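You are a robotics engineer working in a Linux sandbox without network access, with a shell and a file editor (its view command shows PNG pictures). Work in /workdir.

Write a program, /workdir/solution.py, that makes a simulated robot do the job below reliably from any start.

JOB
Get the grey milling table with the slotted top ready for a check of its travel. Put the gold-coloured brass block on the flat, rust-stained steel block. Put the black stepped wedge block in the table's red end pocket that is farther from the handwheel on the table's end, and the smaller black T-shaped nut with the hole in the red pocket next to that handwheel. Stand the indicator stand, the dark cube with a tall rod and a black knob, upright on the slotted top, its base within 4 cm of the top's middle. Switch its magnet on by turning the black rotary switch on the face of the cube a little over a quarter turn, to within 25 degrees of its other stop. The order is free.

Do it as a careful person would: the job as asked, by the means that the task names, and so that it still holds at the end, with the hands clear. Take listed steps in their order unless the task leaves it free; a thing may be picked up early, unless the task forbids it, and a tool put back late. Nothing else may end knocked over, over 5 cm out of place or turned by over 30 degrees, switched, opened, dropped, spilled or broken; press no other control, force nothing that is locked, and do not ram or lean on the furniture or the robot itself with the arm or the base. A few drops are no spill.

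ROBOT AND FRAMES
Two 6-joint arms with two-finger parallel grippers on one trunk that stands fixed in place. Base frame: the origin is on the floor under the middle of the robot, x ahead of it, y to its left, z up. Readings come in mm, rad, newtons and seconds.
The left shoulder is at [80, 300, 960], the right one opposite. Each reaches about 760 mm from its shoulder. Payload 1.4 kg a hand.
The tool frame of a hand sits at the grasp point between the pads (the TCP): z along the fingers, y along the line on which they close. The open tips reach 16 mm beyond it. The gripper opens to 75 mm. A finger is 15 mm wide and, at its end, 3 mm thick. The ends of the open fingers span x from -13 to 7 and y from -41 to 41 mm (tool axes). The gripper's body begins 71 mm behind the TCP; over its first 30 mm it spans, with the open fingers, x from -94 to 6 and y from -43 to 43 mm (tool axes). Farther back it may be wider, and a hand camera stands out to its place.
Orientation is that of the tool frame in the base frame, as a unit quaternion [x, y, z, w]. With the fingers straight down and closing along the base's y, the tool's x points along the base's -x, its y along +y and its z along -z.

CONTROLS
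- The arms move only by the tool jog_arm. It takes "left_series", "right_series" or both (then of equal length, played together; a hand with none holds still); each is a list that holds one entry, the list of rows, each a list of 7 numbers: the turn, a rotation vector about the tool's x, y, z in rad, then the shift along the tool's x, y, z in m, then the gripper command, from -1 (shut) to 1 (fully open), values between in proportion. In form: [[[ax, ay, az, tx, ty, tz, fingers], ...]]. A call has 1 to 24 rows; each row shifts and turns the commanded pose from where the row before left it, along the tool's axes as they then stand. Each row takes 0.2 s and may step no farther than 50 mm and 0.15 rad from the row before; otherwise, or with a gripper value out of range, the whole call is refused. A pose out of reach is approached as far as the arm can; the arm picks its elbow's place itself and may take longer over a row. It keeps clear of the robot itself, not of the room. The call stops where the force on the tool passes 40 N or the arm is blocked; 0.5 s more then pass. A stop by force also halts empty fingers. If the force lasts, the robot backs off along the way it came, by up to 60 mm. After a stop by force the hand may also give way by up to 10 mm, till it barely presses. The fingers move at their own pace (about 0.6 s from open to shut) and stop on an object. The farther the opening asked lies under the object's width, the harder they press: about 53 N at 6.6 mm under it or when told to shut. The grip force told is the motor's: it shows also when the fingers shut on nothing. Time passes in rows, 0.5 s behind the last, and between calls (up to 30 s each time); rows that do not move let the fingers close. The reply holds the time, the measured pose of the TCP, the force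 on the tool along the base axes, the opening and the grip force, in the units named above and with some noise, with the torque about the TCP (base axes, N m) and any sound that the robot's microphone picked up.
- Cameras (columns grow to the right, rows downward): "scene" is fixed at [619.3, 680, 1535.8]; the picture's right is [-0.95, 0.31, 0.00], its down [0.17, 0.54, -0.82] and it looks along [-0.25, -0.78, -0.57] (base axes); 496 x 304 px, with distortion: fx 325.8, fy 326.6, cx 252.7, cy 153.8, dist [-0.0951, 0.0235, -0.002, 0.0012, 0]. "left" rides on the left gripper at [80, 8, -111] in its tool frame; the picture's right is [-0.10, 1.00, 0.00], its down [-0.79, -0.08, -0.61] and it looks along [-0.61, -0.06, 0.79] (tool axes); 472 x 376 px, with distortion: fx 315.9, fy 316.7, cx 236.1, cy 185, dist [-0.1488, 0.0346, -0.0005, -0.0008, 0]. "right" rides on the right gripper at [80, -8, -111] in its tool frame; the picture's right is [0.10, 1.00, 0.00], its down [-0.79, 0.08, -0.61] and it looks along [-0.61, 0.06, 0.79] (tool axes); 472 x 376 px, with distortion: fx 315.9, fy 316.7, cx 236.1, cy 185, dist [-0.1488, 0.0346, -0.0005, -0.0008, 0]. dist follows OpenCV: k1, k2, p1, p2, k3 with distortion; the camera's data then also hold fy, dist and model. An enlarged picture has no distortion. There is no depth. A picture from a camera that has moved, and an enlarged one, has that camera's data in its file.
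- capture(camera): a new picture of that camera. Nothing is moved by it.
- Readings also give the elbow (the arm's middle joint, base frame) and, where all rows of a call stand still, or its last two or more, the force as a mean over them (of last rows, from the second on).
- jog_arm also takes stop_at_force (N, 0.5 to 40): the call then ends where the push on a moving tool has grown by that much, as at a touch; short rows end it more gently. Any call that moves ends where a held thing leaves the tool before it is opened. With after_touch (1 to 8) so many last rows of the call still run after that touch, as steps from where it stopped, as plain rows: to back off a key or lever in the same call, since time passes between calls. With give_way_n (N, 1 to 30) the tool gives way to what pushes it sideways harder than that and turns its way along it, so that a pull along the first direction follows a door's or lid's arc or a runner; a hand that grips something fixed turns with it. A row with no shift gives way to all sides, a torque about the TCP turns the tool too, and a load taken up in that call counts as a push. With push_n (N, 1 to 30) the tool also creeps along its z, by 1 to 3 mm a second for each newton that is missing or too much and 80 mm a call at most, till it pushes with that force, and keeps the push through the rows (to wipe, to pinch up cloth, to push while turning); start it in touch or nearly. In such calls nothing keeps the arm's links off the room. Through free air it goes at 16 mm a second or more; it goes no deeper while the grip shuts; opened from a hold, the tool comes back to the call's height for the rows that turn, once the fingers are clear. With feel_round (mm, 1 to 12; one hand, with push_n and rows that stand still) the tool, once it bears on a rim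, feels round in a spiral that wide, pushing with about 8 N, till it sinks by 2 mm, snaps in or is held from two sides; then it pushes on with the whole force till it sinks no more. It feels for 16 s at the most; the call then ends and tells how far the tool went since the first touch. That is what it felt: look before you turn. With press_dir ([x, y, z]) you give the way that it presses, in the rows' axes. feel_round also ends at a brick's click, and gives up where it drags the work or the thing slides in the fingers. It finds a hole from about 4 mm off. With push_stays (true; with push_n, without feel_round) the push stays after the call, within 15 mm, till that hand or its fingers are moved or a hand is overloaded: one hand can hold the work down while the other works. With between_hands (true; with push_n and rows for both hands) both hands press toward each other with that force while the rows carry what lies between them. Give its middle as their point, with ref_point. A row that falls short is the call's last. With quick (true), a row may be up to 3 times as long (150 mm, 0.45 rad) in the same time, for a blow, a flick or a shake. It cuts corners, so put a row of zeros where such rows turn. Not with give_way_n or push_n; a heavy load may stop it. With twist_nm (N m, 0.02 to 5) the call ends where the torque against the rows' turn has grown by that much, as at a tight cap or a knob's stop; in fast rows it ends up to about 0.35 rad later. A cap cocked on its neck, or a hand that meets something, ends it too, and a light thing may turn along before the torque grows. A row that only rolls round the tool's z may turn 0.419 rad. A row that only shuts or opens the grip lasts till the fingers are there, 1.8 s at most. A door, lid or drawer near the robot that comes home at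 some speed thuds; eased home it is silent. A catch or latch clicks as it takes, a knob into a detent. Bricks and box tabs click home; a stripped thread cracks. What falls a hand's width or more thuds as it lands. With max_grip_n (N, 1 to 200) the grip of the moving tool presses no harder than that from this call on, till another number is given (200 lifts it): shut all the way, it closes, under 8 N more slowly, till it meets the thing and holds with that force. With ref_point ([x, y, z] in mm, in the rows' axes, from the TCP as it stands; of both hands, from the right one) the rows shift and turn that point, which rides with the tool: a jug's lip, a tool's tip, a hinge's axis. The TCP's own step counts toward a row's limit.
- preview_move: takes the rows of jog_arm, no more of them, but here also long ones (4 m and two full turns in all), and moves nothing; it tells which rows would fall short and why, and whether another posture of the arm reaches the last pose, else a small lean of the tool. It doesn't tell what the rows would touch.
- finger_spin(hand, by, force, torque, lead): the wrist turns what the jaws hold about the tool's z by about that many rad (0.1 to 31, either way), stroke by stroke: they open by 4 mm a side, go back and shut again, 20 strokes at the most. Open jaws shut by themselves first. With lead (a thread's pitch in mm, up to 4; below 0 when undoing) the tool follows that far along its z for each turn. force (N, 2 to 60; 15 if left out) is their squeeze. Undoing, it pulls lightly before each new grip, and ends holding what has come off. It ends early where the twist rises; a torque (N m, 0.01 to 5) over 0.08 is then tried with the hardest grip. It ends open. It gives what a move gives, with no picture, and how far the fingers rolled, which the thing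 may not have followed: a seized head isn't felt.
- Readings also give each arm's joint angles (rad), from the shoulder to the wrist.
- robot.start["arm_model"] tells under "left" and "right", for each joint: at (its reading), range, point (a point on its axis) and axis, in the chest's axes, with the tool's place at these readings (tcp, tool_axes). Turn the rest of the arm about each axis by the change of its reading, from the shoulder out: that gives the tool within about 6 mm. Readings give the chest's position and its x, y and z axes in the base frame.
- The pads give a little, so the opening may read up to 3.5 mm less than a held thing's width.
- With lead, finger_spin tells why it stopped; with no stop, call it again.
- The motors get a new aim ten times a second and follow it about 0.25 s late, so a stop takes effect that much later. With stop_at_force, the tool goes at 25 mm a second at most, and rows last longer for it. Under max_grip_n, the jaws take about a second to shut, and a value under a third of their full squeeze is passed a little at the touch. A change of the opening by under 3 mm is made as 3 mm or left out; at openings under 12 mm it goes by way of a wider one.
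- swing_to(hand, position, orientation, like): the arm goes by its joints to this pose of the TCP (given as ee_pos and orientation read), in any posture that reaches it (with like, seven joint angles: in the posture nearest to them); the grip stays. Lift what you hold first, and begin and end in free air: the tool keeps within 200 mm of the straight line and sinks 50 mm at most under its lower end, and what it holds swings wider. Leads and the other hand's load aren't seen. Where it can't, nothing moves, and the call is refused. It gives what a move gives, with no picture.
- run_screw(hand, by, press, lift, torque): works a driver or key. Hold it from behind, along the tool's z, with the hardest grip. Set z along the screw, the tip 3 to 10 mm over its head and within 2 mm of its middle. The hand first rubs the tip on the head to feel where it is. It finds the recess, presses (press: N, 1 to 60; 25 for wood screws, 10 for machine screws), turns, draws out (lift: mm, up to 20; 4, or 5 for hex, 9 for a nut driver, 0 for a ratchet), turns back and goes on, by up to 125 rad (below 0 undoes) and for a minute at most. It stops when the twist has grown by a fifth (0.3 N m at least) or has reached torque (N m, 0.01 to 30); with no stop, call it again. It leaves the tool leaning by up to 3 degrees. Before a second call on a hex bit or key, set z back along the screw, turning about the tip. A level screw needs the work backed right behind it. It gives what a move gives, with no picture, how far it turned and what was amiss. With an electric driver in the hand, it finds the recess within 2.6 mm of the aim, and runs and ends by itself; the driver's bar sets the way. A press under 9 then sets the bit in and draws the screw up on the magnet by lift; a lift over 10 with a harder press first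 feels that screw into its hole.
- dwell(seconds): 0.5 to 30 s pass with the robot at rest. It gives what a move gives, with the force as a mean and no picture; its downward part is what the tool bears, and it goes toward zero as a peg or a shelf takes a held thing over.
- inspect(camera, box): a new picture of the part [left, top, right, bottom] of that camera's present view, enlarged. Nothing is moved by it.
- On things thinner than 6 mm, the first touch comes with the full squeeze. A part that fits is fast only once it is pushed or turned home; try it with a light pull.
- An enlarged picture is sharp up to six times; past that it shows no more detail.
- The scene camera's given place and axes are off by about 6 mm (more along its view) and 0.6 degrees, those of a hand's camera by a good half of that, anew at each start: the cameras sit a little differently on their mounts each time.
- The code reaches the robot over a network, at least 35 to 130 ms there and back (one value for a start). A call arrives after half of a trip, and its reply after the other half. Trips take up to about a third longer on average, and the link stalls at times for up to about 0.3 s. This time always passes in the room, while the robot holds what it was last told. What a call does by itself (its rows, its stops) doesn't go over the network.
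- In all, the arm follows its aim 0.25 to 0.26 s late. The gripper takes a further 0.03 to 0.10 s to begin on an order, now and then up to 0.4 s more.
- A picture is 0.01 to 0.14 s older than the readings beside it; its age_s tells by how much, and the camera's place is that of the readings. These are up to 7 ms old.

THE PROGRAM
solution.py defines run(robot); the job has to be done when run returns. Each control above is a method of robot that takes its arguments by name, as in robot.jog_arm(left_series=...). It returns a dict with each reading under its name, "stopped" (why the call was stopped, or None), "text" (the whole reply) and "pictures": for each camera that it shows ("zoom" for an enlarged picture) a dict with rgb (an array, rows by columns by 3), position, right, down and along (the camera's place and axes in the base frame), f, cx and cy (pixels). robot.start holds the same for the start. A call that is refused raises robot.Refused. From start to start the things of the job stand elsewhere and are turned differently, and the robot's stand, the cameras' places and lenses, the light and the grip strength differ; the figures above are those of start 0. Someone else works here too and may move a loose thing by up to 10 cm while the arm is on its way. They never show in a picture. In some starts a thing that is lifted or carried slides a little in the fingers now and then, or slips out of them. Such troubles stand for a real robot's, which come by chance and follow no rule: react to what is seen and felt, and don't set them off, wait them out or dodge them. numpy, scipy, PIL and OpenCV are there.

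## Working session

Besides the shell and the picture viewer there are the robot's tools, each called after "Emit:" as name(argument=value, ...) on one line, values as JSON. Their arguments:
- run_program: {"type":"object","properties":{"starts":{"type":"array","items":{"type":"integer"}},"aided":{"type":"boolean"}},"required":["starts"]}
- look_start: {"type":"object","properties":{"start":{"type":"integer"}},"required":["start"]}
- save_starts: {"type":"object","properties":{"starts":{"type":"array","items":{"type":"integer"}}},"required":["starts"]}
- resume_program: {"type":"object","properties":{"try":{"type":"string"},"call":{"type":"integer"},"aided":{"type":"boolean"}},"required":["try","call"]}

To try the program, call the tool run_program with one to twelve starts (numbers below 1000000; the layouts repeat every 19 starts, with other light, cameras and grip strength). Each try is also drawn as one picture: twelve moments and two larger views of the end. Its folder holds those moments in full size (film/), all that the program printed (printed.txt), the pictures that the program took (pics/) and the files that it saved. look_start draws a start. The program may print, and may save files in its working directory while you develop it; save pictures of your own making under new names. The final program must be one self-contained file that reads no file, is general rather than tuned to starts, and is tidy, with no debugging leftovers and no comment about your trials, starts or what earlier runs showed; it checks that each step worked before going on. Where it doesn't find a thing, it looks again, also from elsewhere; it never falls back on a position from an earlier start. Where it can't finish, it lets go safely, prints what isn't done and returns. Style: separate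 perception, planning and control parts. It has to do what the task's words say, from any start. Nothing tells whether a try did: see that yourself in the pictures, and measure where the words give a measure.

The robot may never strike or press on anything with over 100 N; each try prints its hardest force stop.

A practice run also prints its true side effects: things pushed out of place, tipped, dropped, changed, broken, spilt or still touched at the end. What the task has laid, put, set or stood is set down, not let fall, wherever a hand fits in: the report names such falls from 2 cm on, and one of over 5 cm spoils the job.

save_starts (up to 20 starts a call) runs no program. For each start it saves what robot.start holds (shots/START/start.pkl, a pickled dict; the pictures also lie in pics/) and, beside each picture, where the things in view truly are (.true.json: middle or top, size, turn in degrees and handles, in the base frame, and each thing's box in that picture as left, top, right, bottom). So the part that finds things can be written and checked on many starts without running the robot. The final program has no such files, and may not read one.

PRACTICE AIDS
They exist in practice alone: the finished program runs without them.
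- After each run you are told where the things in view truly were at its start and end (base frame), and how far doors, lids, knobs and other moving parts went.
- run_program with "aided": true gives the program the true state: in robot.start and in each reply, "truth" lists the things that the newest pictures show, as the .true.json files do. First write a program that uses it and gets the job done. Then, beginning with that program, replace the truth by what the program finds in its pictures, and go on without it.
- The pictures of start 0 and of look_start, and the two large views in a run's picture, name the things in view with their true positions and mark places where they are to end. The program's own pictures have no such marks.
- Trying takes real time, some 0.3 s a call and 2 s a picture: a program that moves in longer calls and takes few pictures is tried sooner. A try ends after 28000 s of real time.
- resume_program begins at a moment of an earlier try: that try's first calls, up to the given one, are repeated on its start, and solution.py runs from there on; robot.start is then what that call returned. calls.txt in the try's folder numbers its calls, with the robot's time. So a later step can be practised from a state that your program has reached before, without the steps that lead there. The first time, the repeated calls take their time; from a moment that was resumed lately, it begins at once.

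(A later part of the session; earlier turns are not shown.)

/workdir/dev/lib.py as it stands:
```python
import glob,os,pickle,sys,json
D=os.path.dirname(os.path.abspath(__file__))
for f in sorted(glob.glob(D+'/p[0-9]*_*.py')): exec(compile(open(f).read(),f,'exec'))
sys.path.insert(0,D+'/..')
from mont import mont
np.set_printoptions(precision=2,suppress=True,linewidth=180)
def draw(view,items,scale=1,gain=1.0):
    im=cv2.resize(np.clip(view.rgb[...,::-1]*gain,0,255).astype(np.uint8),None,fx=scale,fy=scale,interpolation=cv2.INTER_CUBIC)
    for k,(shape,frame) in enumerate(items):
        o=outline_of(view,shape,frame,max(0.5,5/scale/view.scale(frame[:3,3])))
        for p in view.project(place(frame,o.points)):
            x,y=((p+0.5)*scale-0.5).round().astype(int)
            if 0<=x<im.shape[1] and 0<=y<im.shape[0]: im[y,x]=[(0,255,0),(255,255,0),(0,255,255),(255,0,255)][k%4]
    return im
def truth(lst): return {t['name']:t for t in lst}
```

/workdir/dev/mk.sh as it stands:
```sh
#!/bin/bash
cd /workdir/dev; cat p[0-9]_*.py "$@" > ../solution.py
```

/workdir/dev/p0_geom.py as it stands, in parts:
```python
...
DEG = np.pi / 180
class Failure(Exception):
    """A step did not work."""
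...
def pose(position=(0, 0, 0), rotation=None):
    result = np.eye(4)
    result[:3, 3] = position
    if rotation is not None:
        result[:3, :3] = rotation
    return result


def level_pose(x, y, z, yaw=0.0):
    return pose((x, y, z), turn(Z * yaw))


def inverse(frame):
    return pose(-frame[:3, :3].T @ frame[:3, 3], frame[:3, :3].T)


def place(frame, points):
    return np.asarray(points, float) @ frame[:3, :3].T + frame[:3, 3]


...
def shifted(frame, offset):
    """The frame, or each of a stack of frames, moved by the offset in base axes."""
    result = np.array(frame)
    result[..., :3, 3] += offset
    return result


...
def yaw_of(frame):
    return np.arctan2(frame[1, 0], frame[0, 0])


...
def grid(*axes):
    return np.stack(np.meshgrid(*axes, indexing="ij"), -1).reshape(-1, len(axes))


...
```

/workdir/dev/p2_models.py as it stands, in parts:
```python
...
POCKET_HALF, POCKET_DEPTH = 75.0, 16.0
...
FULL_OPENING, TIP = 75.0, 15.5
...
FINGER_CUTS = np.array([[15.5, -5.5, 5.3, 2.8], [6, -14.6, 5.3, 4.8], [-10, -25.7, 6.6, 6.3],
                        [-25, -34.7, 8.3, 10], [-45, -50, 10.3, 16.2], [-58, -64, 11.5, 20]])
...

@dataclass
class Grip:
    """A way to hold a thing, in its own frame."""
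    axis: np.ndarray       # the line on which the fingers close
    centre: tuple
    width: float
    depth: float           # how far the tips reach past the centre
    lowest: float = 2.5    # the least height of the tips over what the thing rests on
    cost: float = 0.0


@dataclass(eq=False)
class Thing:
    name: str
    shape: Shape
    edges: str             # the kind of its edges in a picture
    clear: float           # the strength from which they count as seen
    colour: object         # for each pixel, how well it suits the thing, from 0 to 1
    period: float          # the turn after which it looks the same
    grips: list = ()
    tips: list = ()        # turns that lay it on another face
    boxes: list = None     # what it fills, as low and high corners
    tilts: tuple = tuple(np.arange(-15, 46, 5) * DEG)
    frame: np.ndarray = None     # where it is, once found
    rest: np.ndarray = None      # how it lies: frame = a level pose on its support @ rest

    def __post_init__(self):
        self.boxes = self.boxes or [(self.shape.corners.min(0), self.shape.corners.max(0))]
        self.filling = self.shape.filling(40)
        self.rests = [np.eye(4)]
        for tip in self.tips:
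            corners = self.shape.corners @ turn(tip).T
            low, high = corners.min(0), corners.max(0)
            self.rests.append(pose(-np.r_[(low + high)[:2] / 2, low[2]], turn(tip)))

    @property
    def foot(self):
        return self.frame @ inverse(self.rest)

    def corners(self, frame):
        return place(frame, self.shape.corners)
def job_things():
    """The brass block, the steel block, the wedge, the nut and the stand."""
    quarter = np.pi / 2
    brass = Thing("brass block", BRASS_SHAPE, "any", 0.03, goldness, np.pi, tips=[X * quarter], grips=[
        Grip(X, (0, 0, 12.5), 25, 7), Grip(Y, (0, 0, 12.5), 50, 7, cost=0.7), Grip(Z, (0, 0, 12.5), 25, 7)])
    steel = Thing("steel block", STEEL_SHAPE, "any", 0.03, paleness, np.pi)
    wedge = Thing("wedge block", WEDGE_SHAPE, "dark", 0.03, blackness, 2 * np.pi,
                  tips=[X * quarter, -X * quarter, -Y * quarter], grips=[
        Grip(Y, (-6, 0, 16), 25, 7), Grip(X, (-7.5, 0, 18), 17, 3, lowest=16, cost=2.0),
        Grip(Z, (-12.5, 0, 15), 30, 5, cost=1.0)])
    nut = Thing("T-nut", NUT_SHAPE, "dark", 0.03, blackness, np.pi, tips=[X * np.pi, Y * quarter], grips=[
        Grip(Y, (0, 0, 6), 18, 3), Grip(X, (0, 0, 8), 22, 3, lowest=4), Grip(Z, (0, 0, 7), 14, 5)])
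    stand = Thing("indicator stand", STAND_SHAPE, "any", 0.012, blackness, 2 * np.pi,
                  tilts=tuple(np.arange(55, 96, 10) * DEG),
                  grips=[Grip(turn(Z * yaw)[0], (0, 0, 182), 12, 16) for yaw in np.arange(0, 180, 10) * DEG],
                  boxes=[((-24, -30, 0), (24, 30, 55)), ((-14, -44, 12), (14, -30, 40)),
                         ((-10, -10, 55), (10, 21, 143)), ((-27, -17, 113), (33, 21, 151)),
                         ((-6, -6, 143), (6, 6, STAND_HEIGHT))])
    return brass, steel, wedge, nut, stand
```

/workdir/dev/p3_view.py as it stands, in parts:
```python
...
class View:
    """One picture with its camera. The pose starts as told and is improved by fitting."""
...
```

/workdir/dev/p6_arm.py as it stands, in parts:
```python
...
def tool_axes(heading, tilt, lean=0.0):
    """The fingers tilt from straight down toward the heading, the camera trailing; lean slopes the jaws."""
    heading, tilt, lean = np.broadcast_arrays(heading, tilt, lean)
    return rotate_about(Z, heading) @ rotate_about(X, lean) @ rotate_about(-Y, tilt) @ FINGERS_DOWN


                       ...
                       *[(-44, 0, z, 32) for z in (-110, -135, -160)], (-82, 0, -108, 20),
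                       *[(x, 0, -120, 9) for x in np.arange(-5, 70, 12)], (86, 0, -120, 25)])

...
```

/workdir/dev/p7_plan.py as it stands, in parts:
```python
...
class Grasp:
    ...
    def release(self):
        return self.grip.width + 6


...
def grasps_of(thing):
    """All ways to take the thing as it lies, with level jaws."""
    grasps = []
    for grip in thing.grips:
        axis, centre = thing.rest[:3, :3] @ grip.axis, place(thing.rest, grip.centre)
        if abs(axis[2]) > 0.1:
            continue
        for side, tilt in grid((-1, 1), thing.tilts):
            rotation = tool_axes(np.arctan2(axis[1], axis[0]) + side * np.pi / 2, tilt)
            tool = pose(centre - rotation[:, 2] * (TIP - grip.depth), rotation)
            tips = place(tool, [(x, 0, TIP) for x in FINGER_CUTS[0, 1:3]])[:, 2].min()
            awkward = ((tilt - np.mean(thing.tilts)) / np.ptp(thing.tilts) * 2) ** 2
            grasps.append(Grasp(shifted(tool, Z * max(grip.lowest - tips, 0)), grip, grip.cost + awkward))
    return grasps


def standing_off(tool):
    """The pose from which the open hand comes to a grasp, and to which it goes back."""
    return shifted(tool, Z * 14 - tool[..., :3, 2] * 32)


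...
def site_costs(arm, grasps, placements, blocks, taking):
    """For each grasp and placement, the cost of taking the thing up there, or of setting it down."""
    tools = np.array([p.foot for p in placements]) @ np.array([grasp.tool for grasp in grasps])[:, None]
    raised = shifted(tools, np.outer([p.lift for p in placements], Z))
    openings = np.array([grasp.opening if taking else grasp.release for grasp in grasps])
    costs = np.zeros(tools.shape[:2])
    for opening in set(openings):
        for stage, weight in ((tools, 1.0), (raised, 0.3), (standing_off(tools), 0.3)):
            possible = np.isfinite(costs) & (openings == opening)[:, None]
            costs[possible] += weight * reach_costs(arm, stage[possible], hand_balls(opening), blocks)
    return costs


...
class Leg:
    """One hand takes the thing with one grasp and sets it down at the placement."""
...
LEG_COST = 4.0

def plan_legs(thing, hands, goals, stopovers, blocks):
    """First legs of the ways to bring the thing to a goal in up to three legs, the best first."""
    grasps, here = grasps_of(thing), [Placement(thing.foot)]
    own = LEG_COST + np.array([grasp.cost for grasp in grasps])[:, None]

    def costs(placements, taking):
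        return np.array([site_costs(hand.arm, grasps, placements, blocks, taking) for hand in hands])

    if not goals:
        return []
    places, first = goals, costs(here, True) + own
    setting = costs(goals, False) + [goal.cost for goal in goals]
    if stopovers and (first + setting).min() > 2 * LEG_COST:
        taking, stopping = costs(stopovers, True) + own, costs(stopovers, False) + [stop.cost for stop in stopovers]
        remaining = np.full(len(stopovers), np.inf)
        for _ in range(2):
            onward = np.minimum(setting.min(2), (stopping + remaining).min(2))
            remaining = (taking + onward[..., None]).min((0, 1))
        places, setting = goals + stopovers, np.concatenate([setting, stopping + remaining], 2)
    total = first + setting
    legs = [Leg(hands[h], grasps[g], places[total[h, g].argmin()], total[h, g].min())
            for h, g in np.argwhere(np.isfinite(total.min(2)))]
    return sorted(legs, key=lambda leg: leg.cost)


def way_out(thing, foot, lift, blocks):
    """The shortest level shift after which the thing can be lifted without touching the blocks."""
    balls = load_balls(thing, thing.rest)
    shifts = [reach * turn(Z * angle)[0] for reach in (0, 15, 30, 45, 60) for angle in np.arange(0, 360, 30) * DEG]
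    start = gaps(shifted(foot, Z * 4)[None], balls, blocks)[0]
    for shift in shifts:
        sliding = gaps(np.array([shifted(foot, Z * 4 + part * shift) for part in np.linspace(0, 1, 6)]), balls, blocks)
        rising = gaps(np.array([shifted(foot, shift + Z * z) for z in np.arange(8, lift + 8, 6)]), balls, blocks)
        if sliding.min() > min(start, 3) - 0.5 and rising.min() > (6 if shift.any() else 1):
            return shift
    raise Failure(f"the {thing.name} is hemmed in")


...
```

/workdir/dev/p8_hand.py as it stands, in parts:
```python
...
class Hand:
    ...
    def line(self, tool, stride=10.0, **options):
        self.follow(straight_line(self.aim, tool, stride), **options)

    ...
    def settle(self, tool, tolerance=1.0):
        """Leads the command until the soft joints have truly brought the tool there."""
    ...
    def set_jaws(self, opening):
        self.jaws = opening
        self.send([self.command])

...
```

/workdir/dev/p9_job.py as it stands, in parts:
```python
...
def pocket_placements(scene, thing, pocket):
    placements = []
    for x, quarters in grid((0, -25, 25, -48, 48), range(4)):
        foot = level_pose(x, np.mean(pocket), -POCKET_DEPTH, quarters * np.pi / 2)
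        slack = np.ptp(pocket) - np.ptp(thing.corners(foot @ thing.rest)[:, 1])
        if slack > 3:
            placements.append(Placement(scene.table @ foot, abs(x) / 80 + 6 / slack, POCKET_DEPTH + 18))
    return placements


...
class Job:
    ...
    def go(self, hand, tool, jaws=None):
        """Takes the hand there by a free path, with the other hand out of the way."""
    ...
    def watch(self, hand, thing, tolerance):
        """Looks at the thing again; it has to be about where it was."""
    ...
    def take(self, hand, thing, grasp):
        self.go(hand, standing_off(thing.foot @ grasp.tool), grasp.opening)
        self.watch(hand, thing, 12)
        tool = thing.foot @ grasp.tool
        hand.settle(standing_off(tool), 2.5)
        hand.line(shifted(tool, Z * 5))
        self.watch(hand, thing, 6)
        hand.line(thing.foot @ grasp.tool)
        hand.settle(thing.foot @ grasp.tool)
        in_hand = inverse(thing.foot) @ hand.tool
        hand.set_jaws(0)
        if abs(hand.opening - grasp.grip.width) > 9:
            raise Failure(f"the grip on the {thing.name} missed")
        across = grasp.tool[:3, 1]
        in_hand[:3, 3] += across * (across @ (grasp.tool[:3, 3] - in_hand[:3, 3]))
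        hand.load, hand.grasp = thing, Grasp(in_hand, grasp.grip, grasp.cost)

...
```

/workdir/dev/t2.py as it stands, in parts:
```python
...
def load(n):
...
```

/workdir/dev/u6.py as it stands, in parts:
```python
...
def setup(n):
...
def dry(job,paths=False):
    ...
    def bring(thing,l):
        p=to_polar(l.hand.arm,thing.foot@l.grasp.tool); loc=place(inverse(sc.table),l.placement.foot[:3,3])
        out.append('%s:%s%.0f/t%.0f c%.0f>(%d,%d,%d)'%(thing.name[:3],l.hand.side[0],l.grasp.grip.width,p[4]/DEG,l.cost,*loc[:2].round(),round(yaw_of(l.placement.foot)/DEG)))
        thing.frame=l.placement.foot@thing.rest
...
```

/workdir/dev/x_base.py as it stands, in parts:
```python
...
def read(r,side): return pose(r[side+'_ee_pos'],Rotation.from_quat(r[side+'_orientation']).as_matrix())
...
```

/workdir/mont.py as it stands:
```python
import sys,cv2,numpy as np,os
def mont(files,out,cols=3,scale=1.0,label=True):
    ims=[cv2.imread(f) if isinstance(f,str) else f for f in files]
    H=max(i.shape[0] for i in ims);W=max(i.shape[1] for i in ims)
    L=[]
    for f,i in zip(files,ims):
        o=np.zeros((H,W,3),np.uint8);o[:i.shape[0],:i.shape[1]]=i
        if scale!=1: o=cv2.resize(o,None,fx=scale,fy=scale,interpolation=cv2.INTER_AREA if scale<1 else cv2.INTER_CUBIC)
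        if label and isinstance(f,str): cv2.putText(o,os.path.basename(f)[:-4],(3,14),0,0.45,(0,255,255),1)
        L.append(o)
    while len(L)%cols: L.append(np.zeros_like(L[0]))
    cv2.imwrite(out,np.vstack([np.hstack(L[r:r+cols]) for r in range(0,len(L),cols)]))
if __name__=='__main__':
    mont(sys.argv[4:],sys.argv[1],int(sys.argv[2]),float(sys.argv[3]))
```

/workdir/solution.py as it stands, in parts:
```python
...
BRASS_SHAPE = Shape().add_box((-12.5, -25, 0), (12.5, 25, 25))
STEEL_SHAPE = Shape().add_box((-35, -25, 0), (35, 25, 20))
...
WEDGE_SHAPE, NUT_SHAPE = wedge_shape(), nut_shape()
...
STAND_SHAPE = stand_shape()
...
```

```bash
cd /workdir/dev; python3 - <<'E'
s=open('p2_models.py').read()
s=s.replace("tilts: tuple = tuple(np.arange(-15, 46, 5) * DEG)","tilts: tuple = tuple(np.r_[-10:36:7.5, 39:64:3] * DEG)")
open('p2_models.py','w').write(s)
s=open('p7_plan.py').read()
s=s.replace("return self.grip.width + 6","return self.grip.width + 5")
s=s.replace("grasp.opening if taking else grasp.release for","grasp.opening if taking else grasp.grip.width for")
s=s.replace("((tilt - np.mean(thing.tilts)) / np.ptp(thing.tilts) * 2) ** 2","((tilt - thing.tilts[0]) / np.ptp(thing.tilts) * 2.5 - 1) ** 2")
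open('p7_plan.py','w').write(s)
E
(timeout 550 python3 u6.py 0 1 2 3 4 5 6 7 8 9 > /tmp/a.txt 2>&1 & timeout 550 python3 u6.py 10 11 12 13 14 15 16 17 18 > /tmp/b.txt 2>&1; wait; cat /tmp/a.txt /tmp/b.txt)
python3 - <<'E'
import sys; sys.argv=sys.argv[:1]
from u6 import *
for n in range(19):
    sc=setup(n).scene; print(n,sc.table[:2,3],[(t.name[:3],*place(inverse(sc.table),t.frame[:3,3])[:2].astype(int).tolist(),round(yaw_of(t.frame)/DEG)) for t in sc.things if t.frame is not None])
E
```

```text
0 T-n:r22/t27 c5>(0,-196,-90) wed:r17/t57 c9>(0,192,-90) bra:l25/t45 c5>(-99,294,180) ind:l12/t85 c5>(0,-4,-130) 6
1 T-n:r22/t35 c6>(0,-196,-90) wed:r17/t42 c13>(-26,0,-40) wed:l25/t51 c6>(0,192,0) bra:l25/t48 c5>(-99,294,-165) ind:l12/t85 c5>(0,-4,-130) 5
2 T-n:r18/t42 c5>(0,-196,0) wed:r25/t45 c5>(0,192,180) ind:r12/t75 c5>(0,-4,-60) FAIL no open step can be worked on ['brass block'] 9
3 T-n:r18/t28 c5>(0,-196,0) wed:r17/t57 c9>(0,192,-90) bra:l25/t45 c5>(-99,400,161) ind:r12/t75 c5>(0,-4,-130) 6
4 T-n:r18/t35 c5>(0,-196,180) wed:r17/t35 c7>(0,192,90) bra:r25/t28 c4>(-127,277,84) ind:r12/t75 c5>(0,-4,-60) 4
5 T-n:r22/t35 c6>(0,-196,90) wed:r25/t48 c12>(-26,65,0) wed:l25/t51 c6>(0,192,0) bra:l50/t51 c7>(-111,276,175) ind:l12/t85 c5>(0,-4,-130) 5
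6 T-n:r22/t35 c6>(0,-196,-90) wed:l25/t42 c5>(0,192,0) bra:l25/t42 c5>(-77,382,-137) ind:l12/t75 c5>(0,-4,-130) 4
7 T-n:r22/t35 c6>(0,-196,-90) wed:r17/t57 c9>(-48,192,-90) bra:l25/t54 c6>(-99,294,-165) ind:l12/t85 c6>(-13,9,-130) 5
8 T-n:r18/t42 c5>(0,-196,0) wed:r25/t54 c6>(0,192,0) ind:l12/t95 c7>(-13,9,-130) FAIL no open step can be worked on ['brass block'] 10
9 T-n:r18/t39 c5>(0,-196,0) wed:r17/t54 c9>(-25,192,-90) bra:l25/t54 c6>(-124,282,7) ind:l12/t95 c8>(-13,9,-50) 5
10 T-n:r22/t42 c6>(0,-196,-90) wed:r17/t48 c14>(-26,65,-40) wed:l25/t45 c6>(-25,192,0) bra:l25/t48 c5>(-118,279,-110) ind:l12/t85 c5>(0,-4,-130) 5
11 T-n:r22/t35 c6>(0,-196,90) bra:r50/t28 c6>(-99,356,40) FAIL no open step can be worked on ['wedge block', 'indicator stand', 'indicator stand'] 8
12 T-n:r22/t35 c6>(0,-196,-90) wed:r17/t51 c8>(0,192,-90) bra:r25/t35 c5>(-99,294,-15) ind:r12/t85 c5>(0,-4,-60) 5
13 T-n:r18/t28 c5>(0,-196,0) wed:r17/t57 c9>(0,192,90) bra:l50/t35 c5>(-115,325,-56) ind:l12/t75 c5>(0,-4,-130) 7
14 T-n:r18/t35 c5>(0,-196,0) wed:r25/t42 c6>(-48,192,180) bra:r25/t45 c5>(-120,331,-12) ind:l12/t85 c11>(0,130,40) ind:r12/t75 c5>(0,-4,-60) 5
15 T-n:r18/t35 c5>(0,-196,180) wed:l17/t54 c8>(0,192,90) bra:l25/t39 c5>(-44,346,61) ind:l12/t75 c5>(0,-4,-130) 6
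16 T-n:r22/t35 c6>(0,-196,90) wed:r17/t45 c13>(-26,65,-40) wed:l25/t45 c5>(0,192,0) ind:l12/t85 c5>(0,-4,-60) FAIL no open step can be worked on ['brass block'] 11
17 T-n:r22/t35 c6>(0,-196,-90) wed:r17/t57 c9>(-48,192,-90) bra:l25/t54 c6>(-99,294,-165) ind:l12/t85 c6>(-13,9,-130) 6
18 T-n:r22/t35 c6>(0,-196,-90) wed:r17/t57 c9>(0,192,-90) bra:r25/t42 c6>(-99,294,-45) ind:r12/t85 c6>(0,-4,-90) 5
0 [ 529. -124.] [('ind', 21, 354, -90), ('ste', -99, 294, -90), ('bra', -29, 94, -90), ('wed', -29, -6, -88), ('T-n', -29, -96, -90)]
1 [579. -74.] [('ind', 21, 354, -90), ('ste', -99, 294, -90), ('bra', -29, 94, -90), ('wed', -29, -6, -88), ('T-n', -29, -96, -90)]
2 [ 578. -274.] [('ind', 4, 422, -31), ('ste', -125, 357, 162), ('bra', 59, 107, -28), ('wed', -27, 14, -128), ('T-n', -29, -138, 37)]
3 [ 528. -124.] [('ind', 35, 276, -146), ('ste', -99, 400, -94), ('bra', -30, 145, 12), ('wed', -24, 26, -84), ('T-n', -72, -82, -23)]
4 [ 478. -224.] [('ind', -25, 345, -102), ('ste', -127, 277, -6), ('bra', -48, 120, 86), ('wed', 28, 21, 120), ('T-n', 68, -75, 143)]
5 [579. -74.] [('ind', -56, 374, -85), ('ste', -111, 276, 175), ('bra', 21, 75, 151), ('wed', 27, -31, 20), ('T-n', -76, -118, 108)]
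6 [529. -74.] [('ind', 12, 270, -61), ('ste', -77, 382, 118), ('bra', -59, 89, -75), ('wed', -25, 35, -49), ('T-n', 34, -110, -88)]
7 [ 579. -124.] [('ind', 21, 354, -90), ('ste', -99, 294, -90), ('bra', -29, 94, -90), ('wed', -29, -6, -88), ('T-n', -29, -96, -90)]
8 [ 579. -174.] [('ind', 81, 362, -126), ('ste', -89, 376, -34), ('bra', 44, 131, 115), ('wed', -24, 3, -16), ('T-n', 23, -44, 33)]
9 [ 578. -174.] [('ind', 36, 338, 39), ('ste', -124, 282, -83), ('bra', 24, 135, 65), ('wed', 25, -67, -108), ('T-n', 22, -144, 17)]
10 [579. -74.] [('ind', 63, 416, -105), ('ste', -118, 279, -5), ('bra', 27, 157, -104), ('wed', 23, 11, -71), ('T-n', 24, -96, -79)]
11 [ 529. -274.] [('ind', -22, 238, -72), ('ste', -99, 356, 40), ('bra', -32, 102, 24), ('wed', 21, -18, 151), ('T-n', -66, -147, 75)]
12 [ 579. -224.] [('ind', 21, 354, -90), ('ste', -99, 294, -90), ('bra', -29, 94, -90), ('wed', -29, -6, -88), ('T-n', -29, -96, -90)]
13 [479. -74.] [('ind', 63, 450, -111), ('ste', -115, 325, 49), ('bra', 29, 147, -25), ('wed', 20, -2, 95), ('T-n', 24, -155, -18)]
14 [ 578. -224.] [('ind', 107, 355, 108), ('ste', -120, 331, -102), ('bra', -7, 157, -91), ('wed', -29, 5, 171), ('T-n', -71, -50, -37)]
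15 [529. -74.] [('ind', 62, 456, -43), ('ste', -44, 346, 166), ('bra', -26, 126, 96), ('wed', 26, 5, 62), ('T-n', 18, -157, 161)]
16 [578. -74.] [('ind', 91, 388, -44), ('ste', -88, 408, 134), ('bra', 29, 107, 103), ('wed', -28, -8, -91), ('T-n', -68, -101, 97)]
17 [ 579. -124.] [('ind', 21, 354, -90), ('ste', -99, 294, -90), ('bra', -29, 94, -90), ('wed', -29, -6, -88), ('T-n', -29, -96, -90)]
18 [ 579. -174.] [('ind', 21, 354, -90), ('ste', -99, 294, -90), ('bra', -29, 94, -90), ('wed', -29, -6, -88), ('T-n', -29, -96, -90)]
```

```bash
cd /workdir/dev; python3 - <<'E'
s=open('p6_arm.py').read()
s=s.replace("(86, 0, -120, 25)","(86, 0, -120, 20)")
open('p6_arm.py','w').write(s)

s=open('p2_models.py').read()
s=s.replace('''        Grip(X, (0, 0, 12.5), 25, 7), Grip(Y, (0, 0, 12.5), 50, 7, cost=0.7), Grip(Z, (0, 0, 12.5), 25, 7)])''',
'''        Grip(X, (0, 0, 12.5), 25, 7), Grip(Y, (0, 0, 12.5), 50, 7, cost=0.7), Grip(Z, (0, 0, 12.5), 25, 7),
        *[Grip(X, (0, y, 15), 25, 7, cost=1.5) for y in (-10, 10)]])''')
open('p2_models.py','w').write(s)

s=open('p7_plan.py').read()
i=s.index('@dataclass\nclass Grasp'); j=s.index('def standing_off')
s=s[:i]+'''@dataclass
class Grasp:
    tool: np.ndarray     # in the frame of the thing's foot, while it is held
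    grip: Grip
    cost: float = 0.0
    skew: float = 0.0    # by how much the closing jaws turn the thing

    @property
    def taking(self):
        """The tool before the jaws close."""
        return level_pose(0, 0, 0, self.skew) @ self.tool

    @property
    def opening(self):
        return min(self.grip.width + 28 + 30 * abs(self.skew), FULL_OPENING)

    @property
    def release(self):
        return self.grip.width + 5


@dataclass
class Placement:
    foot: np.ndarray
    cost: float = 0.0
    lift: float = 25.0     # the height from which the thing is lowered


def grasps_of(thing, skews=(0,)):
    """All ways to take the thing as it lies, with level jaws."""
    grasps = []
    for grip in thing.grips:
        axis, centre = thing.rest[:3, :3] @ grip.axis, place(thing.rest, grip.centre)
        if abs(axis[2]) > 0.1:
            continue
        for side, tilt in grid((-1, 1), thing.tilts):
            rotation = tool_axes(np.arctan2(axis[1], axis[0]) + side * np.pi / 2, tilt)
            tool = pose(centre - rotation[:, 2] * (TIP - grip.depth), rotation)
            tips = place(tool, [(x, 0, TIP) for x in FINGER_CUTS[0, 1:3]])[:, 2].min()
            cost = grip.cost + ((tilt - thing.tilts[0]) / np.ptp(thing.tilts) * 2.5 - 1) ** 2
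            grasps += [Grasp(shifted(tool, Z * max(grip.lowest - tips, 0)), grip, cost + 15 * abs(skew), skew)
                       for skew in skews]
    return grasps


'''+s[j:]
s=s.replace('''    tools = np.array([p.foot for p in placements]) @ np.array([grasp.tool for grasp in grasps])[:, None]
''','''    tools = np.array([grasp.taking if taking else grasp.tool for grasp in grasps])
    tools = np.array([p.foot for p in placements]) @ tools[:, None]
''')
i=s.index('def plan_legs'); j=s.index('def way_out')
s=s[:i]+'''def plan_legs(thing, hands, goals, stopovers, blocks):
    """First legs of the ways to bring the thing to a goal in up to three legs, the best first."""
    def taking(hand, grasps, places):
        return LEG_COST + np.c_[[grasp.cost for grasp in grasps]] + site_costs(hand.arm, grasps, places, blocks, True)

    def setting(hand, grasps, places):
        return site_costs(hand.arm, grasps, places, blocks, False) + [placement.cost for placement in places]

    def legs_to(places, remaining):
        for hand in hands:
            costs = taking(hand, first, [Placement(thing.foot)])[:, 0]
            usable = [index for index in np.argsort(costs)[:60] if np.isfinite(costs[index])]
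            if usable:
                totals = costs[usable, None] + setting(hand, [first[i] for i in usable], places) + remaining
                yield from (Leg(hand, first[i], places[total.argmin()], total.min()) for i, total in zip(usable, totals))

    if not goals:
        return []
    first, later = grasps_of(thing, np.multiply(thing.skews, DEG)), grasps_of(thing)
    legs = list(legs_to(goals, 0))
    if stopovers and legs and min(leg.cost for leg in legs) > 2.5 * LEG_COST:
        retaking = np.array([taking(hand, later, stopovers) for hand in hands])
        stopping = np.array([setting(hand, later, stopovers) for hand in hands])
        ending = np.array([setting(hand, later, goals).min(1) for hand in hands])
        remaining = np.full(len(stopovers), np.inf)
        for _ in range(2):
            remaining = (retaking + np.minimum(ending, (stopping + remaining).min(2))[..., None]).min((0, 1))
        legs += legs_to(stopovers, remaining)
    return sorted([leg for leg in legs if np.isfinite(leg.cost)], key=lambda leg: leg.cost)


'''+s[j:]
open('p7_plan.py','w').write(s)

s=open('p2_models.py').read()
s=s.replace('''    frame: np.ndarray = None     # where''','''    skews: tuple = (0, -12, 12, -24, 24)     # degrees by which the jaws may stand askew to its faces
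    frame: np.ndarray = None     # where''')
s=s.replace("tilts=tuple(np.arange(55, 96, 10) * DEG),","tilts=tuple(np.arange(55, 96, 10) * DEG), skews=(0,),")
open('p2_models.py','w').write(s)

s=open('p9_job.py').read()
s=s.replace('''    for x, quarters in grid((0, -25, 25, -48, 48), range(4)):
        foot = level_pose(x, np.mean(pocket), -POCKET_DEPTH, quarters * np.pi / 2)
''','''    for x, yaw, aslant in grid((0, -25, 25, -48, 48), (0, 90, 180, 270), (0, -10, 10, -20, 20)):
        foot = level_pose(x, np.mean(pocket), -POCKET_DEPTH, (yaw + aslant) * DEG)
''')
s=s.replace("abs(x) / 80 + 6 / slack,","abs(x) / 80 + 12 / slack,")
s=s.replace('''        self.go(hand, standing_off(thing.foot @ grasp.tool), grasp.opening)
        self.watch(hand, thing, 12)
        tool = thing.foot @ grasp.tool
''','''        self.go(hand, standing_off(thing.foot @ grasp.taking), grasp.opening)
        self.watch(hand, thing, 12)
        tool = thing.foot @ grasp.taking
''')
s=s.replace('''        hand.line(thing.foot @ grasp.tool)
        hand.settle(thing.foot @ grasp.tool)
        in_hand = inverse(thing.foot) @ hand.tool
        hand.set_jaws(0)
        if abs(hand.opening - grasp.grip.width) > 9:
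            raise Failure(f"the grip on the {thing.name} missed")
''','''        hand.line(thing.foot @ grasp.taking)
        hand.settle(thing.foot @ grasp.taking)
        thing.frame = thing.foot @ level_pose(0, 0, 0, grasp.skew) @ thing.rest
        in_hand = inverse(thing.foot) @ hand.tool
        hand.set_jaws(0)
        if abs(hand.opening - grasp.grip.width) > 9:
            raise Failure(f"the grip on the {thing.name} missed")
''')
open('p9_job.py','w').write(s)
s=open('u6.py').read()
s=s.replace("'%s:%s%.0f/t%.0f c%.0f>(%d,%d,%d)'%(thing.name[:3],l.hand.side[0],l.grasp.grip.width,p[4]/DEG,","'%s:%s%.0f/t%.0f%s c%.0f>(%d,%d,%d)'%(thing.name[:3],l.hand.side[0],l.grasp.grip.width,p[4]/DEG,'/s%.0f'%(l.grasp.skew/DEG) if l.grasp.skew else '',")
open('u6.py','w').write(s)
E
(timeout 550 python3 u6.py 0 1 2 3 4 5 6 7 8 9 > /tmp/a.txt 2>&1 & timeout 550 python3 u6.py 10 11 12 13 14 15 16 17 18 > /tmp/b.txt 2>&1; wait; cat /tmp/a.txt /tmp/b.txt)
```

```text
0 T-n:r22/t27 c6>(0,-196,-90) wed:r17/t48 c9>(-48,192,-10) bra:l25/t45 c5>(-99,294,180) ind:l12/t85 c5>(0,-4,-90) 6
1 T-n:r22/t35 c6>(0,-196,-90) wed:l17/t60 c10>(0,192,-90) bra:l25/t48 c5>(-99,294,-165) ind:l12/t85 c5>(0,-4,-80) 10
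2 T-n:r18/t42 c6>(0,-196,0) wed:r25/t45 c6>(0,192,180) bra:r50/t48/s12 c10>(-125,357,57) ind:r12/t75 c5>(0,-4,-110) 14
3 T-n:r18/t28 c5>(0,-196,0) wed:r17/t57 c9>(0,192,-90) bra:l25/t45 c5>(-99,400,161) ind:r12/t75 c5>(0,-4,-130) 5
4 T-n:r18/t35 c5>(0,-196,180) wed:r17/t42 c8>(0,192,170) bra:r25/t28 c4>(-127,277,84) ind:r12/t75 c5>(0,-4,-100) 6
5 T-n:r22/t35 c6>(0,-196,90) wed:r25/t57 c8>(-48,192,10) bra:l50/t51 c7>(-111,276,175) ind:l12/t85 c5>(0,-4,-80) 4
6 T-n:r22/t35 c6>(0,-196,-90) wed:l25/t42 c5>(0,192,0) bra:l25/t42 c5>(-77,382,-137) ind:l12/t75 c5>(0,-4,-130) 5
7 T-n:r22/t35 c6>(0,-196,-90) wed:r17/t51 c10>(-48,192,-20) bra:l25/t54 c6>(-99,294,-165) ind:l12/t85 c6>(-13,9,-130) 4
8 T-n:r18/t42 c6>(0,-196,0) wed:r25/t54 c6>(0,192,0) bra:r25/t51 c8>(-89,376,146) ind:l12/t95 c7>(-13,9,-130) 5
9 T-n:r18/t39 c6>(0,-196,0) wed:r17/t57 c9>(0,192,-90) bra:l25/t57 c6>(-124,282,7) ind:l12/t95 c8>(-13,9,-50) 5
10 T-n:r22/t42 c6>(0,-196,-90) wed:r17/t60 c11>(-48,192,-80) bra:l25/t48 c5>(-118,279,-110) ind:l12/t85 c5>(0,-4,-120) 11
11 T-n:r22/t35 c6>(0,-196,90) wed:r17/t54 c12>(-48,192,110) bra:r50/t28 c6>(-99,356,40) ind:r12/t75 c5>(0,-4,-110) 11
12 T-n:r22/t35 c6>(0,-196,-90) wed:r17/t51 c9>(0,192,-90) bra:r25/t35 c5>(-99,294,-15) ind:r12/t85 c5>(0,-4,-100) 4
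13 T-n:r18/t28 c5>(0,-196,0) wed:r17/t48 c9>(-48,192,170) bra:l50/t35 c5>(-115,325,-56) ind:l12/t75 c5>(0,-4,-130) 6
14 T-n:r18/t35 c5>(0,-196,0) wed:r25/t42 c6>(-48,192,180) bra:r25/t45 c5>(-120,331,-12) ind:l12/t85 c11>(0,130,40) ind:r12/t75 c5>(0,-4,-60) 9
15 T-n:r18/t35 c5>(0,-196,180) wed:r25/t51 c8>(-48,192,10) bra:l25/t39 c5>(-44,346,61) ind:l12/t75 c5>(0,-4,-130) 6
16 T-n:r22/t35 c6>(0,-196,90) wed:l17/t60 c10>(0,192,-90) bra:l25/t57 c8>(-88,408,29) ind:l12/t85 c5>(0,-4,-130) 9
17 T-n:r22/t35 c6>(0,-196,-90) wed:r17/t51 c10>(-48,192,-20) bra:l25/t54 c6>(-99,294,-165) ind:l12/t85 c6>(-13,9,-130) 5
18 T-n:r22/t35 c6>(0,-196,-90) wed:r17/t57 c9>(0,192,-90) bra:r25/t42 c6>(-99,294,-45) ind:r12/t85 c6>(0,-4,-100) 5
```

```bash
cd /workdir/dev; ./mk.sh x_debug.py
```

```text
(no output)
```

Emit:
run_program(starts=[6], aided=true)

```text
start 6: the program ran to its end; ended at 343 s after 131 calls; force stops 0; side effects: none; picture: runs/007_start6/film.png
truly, at the start (base frame, mm): brass block middle [470.0, 15.0, 990.0], turned -75.0 degrees; steel block middle [452.0, 308.0, 890.0], turned 118.0 degrees; step block middle [504.0, -39.0, 992.0], turned -49.0 degrees; left red pocket top [529.0, 119.0, 961.0], turned -90.0 degrees; T-slot nut middle [563.0, -184.0, 984.0], turned -88.0 degrees; right red pocket top [529.0, -269.0, 961.0], turned -90.0 degrees; magnetic indicator stand middle [541.0, 196.0, 992.0], turned -61.0 degrees; slotted table top top [529.0, -78.0, 977.0], turned -90.0 degrees; right wing screw middle [428.0, -116.0, 946.0], turned to 0.0 degrees (shut 0.0, open 180.0); end handwheel middle [528.0, -353.0, 954.0], turned to 0.5 degrees (shut 0.0, open 360.0); front handwheel middle [361.0, -64.0, 911.0], turned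 to -2.8 degrees (shut 0.0, open 360.0); front handwheel grip middle [318.0, -34.0, 898.0], turned to -0.9 degrees (shut 0.0, open 360.0); stand arm middle [551.0, 206.0, 985.0], turned to -0.0 degrees (shut 0.0, open 360.0); stand clamp middle [541.0, 196.0, 1012.0], slid to -0.0 (shut -10.0, open 75.0); cross slide table middle [507.0, -70.0, 905.0], turned -90.0 degrees; clamp knob middle [557.0, 172.0, 1012.0], turned to 180.0 degrees (shut 0.0, open 180.0)
truly, at the end (base frame, mm): brass block middle [470.0, 15.0, 990.0], turned -75.0 degrees; steel block middle [452.0, 308.0, 890.0], turned 118.0 degrees; step block middle [504.0, -39.0, 992.0], turned -49.0 degrees; left red pocket top [529.0, 119.0, 961.0], turned -90.0 degrees; T-slot nut middle [563.0, -184.0, 984.0], turned -88.0 degrees; right red pocket top [529.0, -269.0, 961.0], turned -90.0 degrees; magnetic indicator stand middle [541.0, 196.0, 992.0], turned -61.0 degrees; slotted table top top [529.0, -78.0, 977.0], turned -90.0 degrees; end handwheel middle [528.0, -353.0, 954.0], turned to 0.5 degrees (shut 0.0, open 360.0); right wing screw middle [428.0, -116.0, 946.0], turned to 0.0 degrees (shut 0.0, open 180.0)
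truly, parts that move: right wing screw turns from 0 (shut) to 180 (open) degrees: 0 at the start, 0 to 0 on the way, 0 at the end; end handwheel turns from 0 (shut) to 360 (open) degrees: 0.5 at the start, 0.5 to 0.5 on the way, 0.5 at the end; front handwheel turns from 0 (shut) to 360 (open) degrees: -2.8 at the start, -2.8 to -2.8 on the way, -2.8 at the end; front handwheel grip turns from 0 (shut) to 360 (open) degrees: -0.9 at the start, -0.9 to -0.9 on the way, -0.9 at the end; stand arm turns from 0 (shut) to 360 (open) degrees: -0 at the start, -0 to -0 on the way, -0 at the end; stand clamp slides from -10 (shut) to 75 (open) mm: -0 at the start, -0 to -0 on the way, -0 at the end; clamp knob turns from 0 (shut) to 180 (open) degrees: 180 at the start, 180 to 180 on the way, 180 at the end; slotted table slides from -95 (shut) to 115 (open) mm: -0 at the start, -0 to -0 on the way, -0 at the end
Trying again: the wedge block is not where it was.
Trying again: the wedge block is not where it was.
Trying again: the wedge block is not where it was.
Not done: the nut in the pocket next to the handwheel.
Not done: the wedge in the pocket farther from the handwheel.
Not done: the brass block on the steel block.
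Not done: the stand in the middle of the top.
Not done: the magnet switched on.
```

```bash
cd /workdir/runs/007_start6; head -75 log.txt | cut -c1-190; ls | head -30
```

```text
[1 8s]     l 24 at [ 189.3  483.7 1049.8] c-r [-0.3  0.4 -0.6] [-0.3 -0.   0.2] lag [0. 0. 0.] F [ 1.2 -3.3 -2. ] open 75.0
[2 16s]     r 24 at [ 189.8 -485.2 1049.1] c-r [-0.7  0.7  0.1] [ 0.3 -0.2 -0. ] lag [0. 0. 0.] F [ 1.  -1.   0.8] open 75.0
[7 40s] table [533.7 -77.9 977.8] 0.1
[12 73s]   examine indicator stand 0.51 [ 11.9 270.1 -97.1] err [-0.1 -0.9  0.4] 1 tilt 0
[13 76s]   examine indicator stand 0.51 [ 11.9 270.  -97.1] err [-0.1 -1.   0.4] 1 tilt 0
[23 138s]   examine indicator stand 0.37 [ 118.3 -105.9  -97. ] err [ 106.3 -376.9    0.5] 79 tilt 0
[24 141s]   examine indicator stand 0.34 [120.  103.8 -96.9] err [ 108.  -167.2    0.6] -119 tilt 0
[25 159s]   examine steel block 0.74 [-77.1 381.8 -97.2] err [-0.1 -1.2 -0.2] 0 tilt 0
[26 161s]   examine steel block 0.74 [-77.1 381.9 -97.2] err [-0.1 -1.1 -0.2] 0 tilt 0
[30 175s]   examine brass block 0.46 [-59.5  89.6  -0.1] err [-0.5 -0.4 -0.6] 0 tilt 0
[31 225s]   examine wedge block 0.68 [  33.8 -157.8    0. ] err [  58.8 -193.8    0. ] -42 tilt 0
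[32 228s]   examine wedge block 0.61 [-25.   35.8  -0.1] err [ 0.  -0.2 -0.1] 0 tilt 0
[33 246s]   examine T-nut 0.67 [  34.3 -109.     0. ] err [0.3 0.  0. ] 1 tilt 0
[34 249s]   examine T-nut 0.47 [-17.3  46.1  -0.1] err [-51.3 155.1  -0.1] 74 tilt 0
[34 249s] survey [('indic', (12.0, 270.0, -97.0, -60)), ('steel', (-77.0, 382.0, -97.0, 118)), ('brass', (-59.0, 90.0, -0.0, 105)), ('wedge', (34.0, -158.0, 0.0, -91)), ('T-nut', (34.0, -109
[34 249s] plan T-nut none 100
[34 250s] plan wedge block right cost 9.4 width 17 tilt 51 head -9 to [-48. 192. -16.] -20 goal
[34 250s] == calibrate
[35 258s]     r 21 at [ 488.6 -239.4 1050.9] c-r [-0.5  3.3 -2.2] [0.  0.3 0.5] lag [0. 0. 0.] F [-8.8 -1.8 -5.5] open 75.0
[36 262s] mount [  76.8   -4.1 -104.7]
[36 265s]   camera OK 0.88 472 [ 8.  -8.9  3.3] [-3.2  1.1  3.6] sd [15.1 17.5 17.8] [2.1 3.5 2.9]
[37 273s]     r 6 at [ 449.6 -227.4 1058.1] c-r [-1.5  0.   2.5] [ 0.1 -0.6 -0.2] lag [0. 0. 0.] F [4.  0.4 3.5] open 75.0
[38 277s]   camera OK 0.89 448 [-0.3  0.4 -1.4] [-0.1  0.1  0.2] sd [1.6 2.  2.4] [0.4 0.4 0.3]
[38 277s] plan T-nut none 100
[38 277s] plan wedge block right cost 9.3 width 17 tilt 48 head -9 to [-48. 192. -16.] -20 goal
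[38 277s] == take
[39 282s]     r 6 at [ 532.5 -226.3 1049.4] c-r [ 2.5 -1.4 -5.9] [-0.4  0.5 -0.6] lag [0. 0. 0.] F [-1.8  0.5  0. ] open 44.9
[40 285s]   camera OK 0.93 263 [-0.3  1.2 -0. ] [-0.   0.   0.3] sd [1.5 1.7 1.5] [0.4 0.3 0.3]
[40 287s]   thing wedge block 0.06 (0.15) 144 cam [-0.1  0.   0.1] [-0.  0.  0.] moved [-6.6 -3.7 -0.2] 1 err [  52.2 -197.5   -0.2] -41 tilt 0
[40 289s]   thing wedge block 0.19 (0.23) 90 cam [ 0.2 -0.  -0.4] [-0.  -0.1 -0. ] moved [9.8 2.4 0.5] 5 err [  44.5 -158.8    0.5] 24 tilt 0
[40 289s] FAILURE Failure the wedge block is not where it was
[40 289s] == recover
[41 295s]     r 1 at [ 532.4 -224.6 1048. ] c-r [ 2.2 -1.3 -4.4] [-0.3  0.2 -0.4] lag [0. 0. 0.] F [-1.8 -0.6 -0.4] open 55.0
[42 298s]     r 6 at [ 513.  -225.5 1071.3] c-r [-2.4 -0.3  7.9] [ 0.2 -0.9 -0.4] lag [0. 0. 0.] F [ 0.8  0.  -1.7] open 55.0
[43 304s]     r 22 at [ 191.3 -487.1 1050.8] c-r [-2.1  2.6 -1.5] [0.5 0.1 0.3] lag [0. 0. 0.] F [ 4.1 -0.8  2.4] open 75.0
[44 306s]   examine indicator stand 0.52 [ 11.6 269.7 -97.2] err [-0.4 -1.3  0.3] 1 tilt 0
[45 308s]   examine steel block 0.74 [-77.1 381.8 -97.3] err [-0.1 -1.2 -0.3] 0 tilt 0
[46 310s]   examine brass block 0.46 [-59.5  89.5  -0.2] err [-0.5 -0.5 -0.7] 0 tilt 0
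[47 312s]   examine wedge block 0.67 [  33.8 -157.8    0. ] err [  58.8 -193.8    0. ] -42 tilt 0
[48 315s]   examine T-nut 0.66 [  34.3 -109.     0. ] err [0.3 0.  0. ] 1 tilt 0
[53 347s]   examine indicator stand 0.51 [ 11.9 270.1 -97.1] err [-0.1 -0.9  0.4] 1 tilt 0
[54 350s]   examine indicator stand 0.51 [ 11.9 270.1 -97.1] err [-0.1 -0.9  0.4] 1 tilt 0
[64 401s]   examine indicator stand 0.36 [117.  -37.1 -97. ] err [ 105.  -308.1    0.5] 151 tilt 0
[65 403s]   examine indicator stand 0.36 [116.9  46.5 -97. ] err [ 104.9 -224.5    0.5] 151 tilt 0
[69 415s]   examine brass block 0.46 [-59.5  89.6  -0.1] err [-0.5 -0.4 -0.6] 0 tilt 0
[69 426s] survey [('indic', (12.0, 270.0, -97.0, -60)), ('steel', (-77.0, 382.0, -97.0, 118)), ('brass', (-59.0, 90.0, -0.0, 105)), ('wedge', (34.0, -158.0, 0.0, -90)), ('T-nut', (34.0, -109
[69 426s] plan T-nut none 100
[69 426s] plan wedge block right cost 9.3 width 17 tilt 48 head -9 to [-48. 192. -16.] -20 goal
[69 426s] == take
[70 445s]     r 22 at [ 532.4 -228.3 1043.8] c-r [ 2.5  0.5 -0.1] [ 0.1 -0.3  0. ] lag [0. 0. 0.] F [-7.9 -2.9 -3.7] open 44.9
[71 451s]   camera OK 0.90 248 [ 0.1 -1.6  0.6] [ 0.  -0.  -0.1] sd [0.7 0.9 0.9] [0.1 0.2 0.2]
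[71 452s]   thing wedge block 0.03 (0.14) 155 cam [-0.1  0.   0.1] [-0.  0.  0.] moved [-9.  -3.6 -0.3] 1 err [  49.8 -197.3   -0.3] -41 tilt 0
[71 453s]   thing wedge block 0.19 (0.25) 98 cam [ 0.1 -0.  -0.2] [-0. -0. -0.] moved [4.7 2.9 0.3] 1 err [  39.5 -160.     0.2] 8 tilt 0
[71 453s] FAILURE Failure the wedge block is not where it was
[71 453s] == recover
[72 461s]     r 1 at [ 533.7 -229.6 1046.2] c-r [ 1.4 -0.  -1.8] [-0.  -0.2 -0. ] lag [0. 0. 0.] F [-5.  -2.1 -2.2] open 55.0
[73 464s]     r 6 at [ 513.  -229.9 1073.3] c-r [-1.9  0.4  6.6] [ 0.2 -0.8 -0. ] lag [0. 0. 0.] F [ 0.2 -0.9 -2.4] open 55.0
[74 471s]     r 22 at [ 190.6 -485.2 1052.7] c-r [-1.4  0.6 -3.5] [0.6 0.1 0.2] lag [0. 0. 0.] F [ 2.6 -1.3  2.4] open 75.0
[75 473s]   examine indicator stand 0.52 [ 11.7 269.9 -97.2] err [-0.3 -1.1  0.3] 1 tilt 0
[76 476s]   examine steel block 0.75 [-77.2 381.8 -97.4] err [-0.2 -1.2 -0.4] 0 tilt 0
[77 478s]   examine brass block 0.46 [-59.5  89.5  -0.3] err [-0.5 -0.5 -0.8] 0 tilt 0
[78 480s]   examine wedge block 0.68 [  33.8 -157.8    0. ] err [  58.8 -193.8    0. ] -42 tilt 0
[79 482s]   examine T-nut 0.67 [  34.3 -108.9    0. ] err [0.3 0.1 0. ] 1 tilt 0
[84 510s]   examine indicator stand 0.51 [ 11.9 270.  -97.2] err [-0.1 -1.   0.3] 1 tilt 0
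[85 512s]   examine indicator stand 0.52 [ 11.9 270.1 -97.1] err [-0.1 -0.9  0.4] 1 tilt 0
[95 559s]   examine indicator stand 0.35 [116.9  46.2 -97. ] err [ 104.9 -224.8    0.5] 151 tilt 0
[96 561s]   examine indicator stand 0.39 [ 118.3 -104.2  -97.1] err [ 106.3 -375.2    0.4] 80 tilt 0
[100 575s]   examine brass block 0.46 [-59.5  89.6  -0.1] err [-0.5 -0.4 -0.6] 0 tilt 0
[100 583s] survey [('indic', (12.0, 270.0, -97.0, -60)), ('steel', (-77.0, 382.0, -97.0, 118)), ('brass', (-59.0, 90.0, -0.0, 105)), ('wedge', (34.0, -158.0, 0.0, -91)), ('T-nut', (34.0, -10
[100 583s] plan T-nut none 100
[100 583s] plan wedge block right cost 9.3 width 17 tilt 48 head -9 to [-48. 192. -16.] -20 goal
[100 583s] == take
[101 599s]     r 22 at [ 531.3 -228.9 1043.3] c-r [3.6 1.1 0.4] [-0.  -0.1  0.2] lag [0. 0. 0.] F [-8.1 -1.8 -4.4] open 44.9
[102 603s]   camera OK 0.94 253 [-0.  -0.4 -0.1] [-0.  0. -0.] sd [0.7 0.8 0.8] [0.1 0.2 0.2]
[102 605s]   thing wedge block 0.05 (0.13) 154 cam [-0.   0.   0.1] [-0.  0.  0.] moved [-7.7 -3.7 -0.3] 1 err [  51.1 -197.4   -0.3] -41 tilt 0
calls.txt
d036_cam.pkl
d036_cam.png
d038_cam.pkl
d038_cam.png
d040_cam.pkl
d040_cam.png
d040_thing.pkl
d040_thing.png
d071_cam.pkl
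d071_cam.png
d071_thing.pkl
d071_thing.png
d102_cam.pkl
d102_cam.png
d102_thing.pkl
d102_thing.png
film
film.png
log.txt
pics
printed.txt
solution.py
table.pkl
z004.pkl
z005.pkl
z006.pkl
z007.pkl
z008.pkl
z009.pkl
```

```bash
cd /workdir/dev; cat > u7.py <<'E'
from lib import *
def zview(run,k):
    d=pickle.load(open(f'../runs/{run}/z{k:03d}.pkl','rb')); v=View(d['pic']); v.pose=d['pose']; return v
if __name__=='__main__':
    run='007_start6'; T=pickle.load(open(f'../runs/{run}/table.pkl','rb'))['table']
    mont([draw(zview(run,12),[(STAND_SHAPE,T@level_pose(11.9,270,-97,-60*DEG))]),draw(zview(run,25),[(STEEL_SHAPE,T@level_pose(-77.1,381.8,-97,118*DEG))]),
    draw(zview(run,30),[(BRASS_SHAPE,T@level_pose(-59.5,89.6,0,105*DEG))]),draw(zview(run,31),[(WEDGE_SHAPE,T@level_pose(33.8,-157.8,0,-91*DEG))]),draw(zview(run,32),[(WEDGE_SHAPE,T@level_pose(-25,35.8,0,-49*DEG))]),
    cv2.imread(f'../runs/{run}/d040_cam.png')],'../v/a.png',3)
E
python3 u7.py
```

```text
(no output)
```

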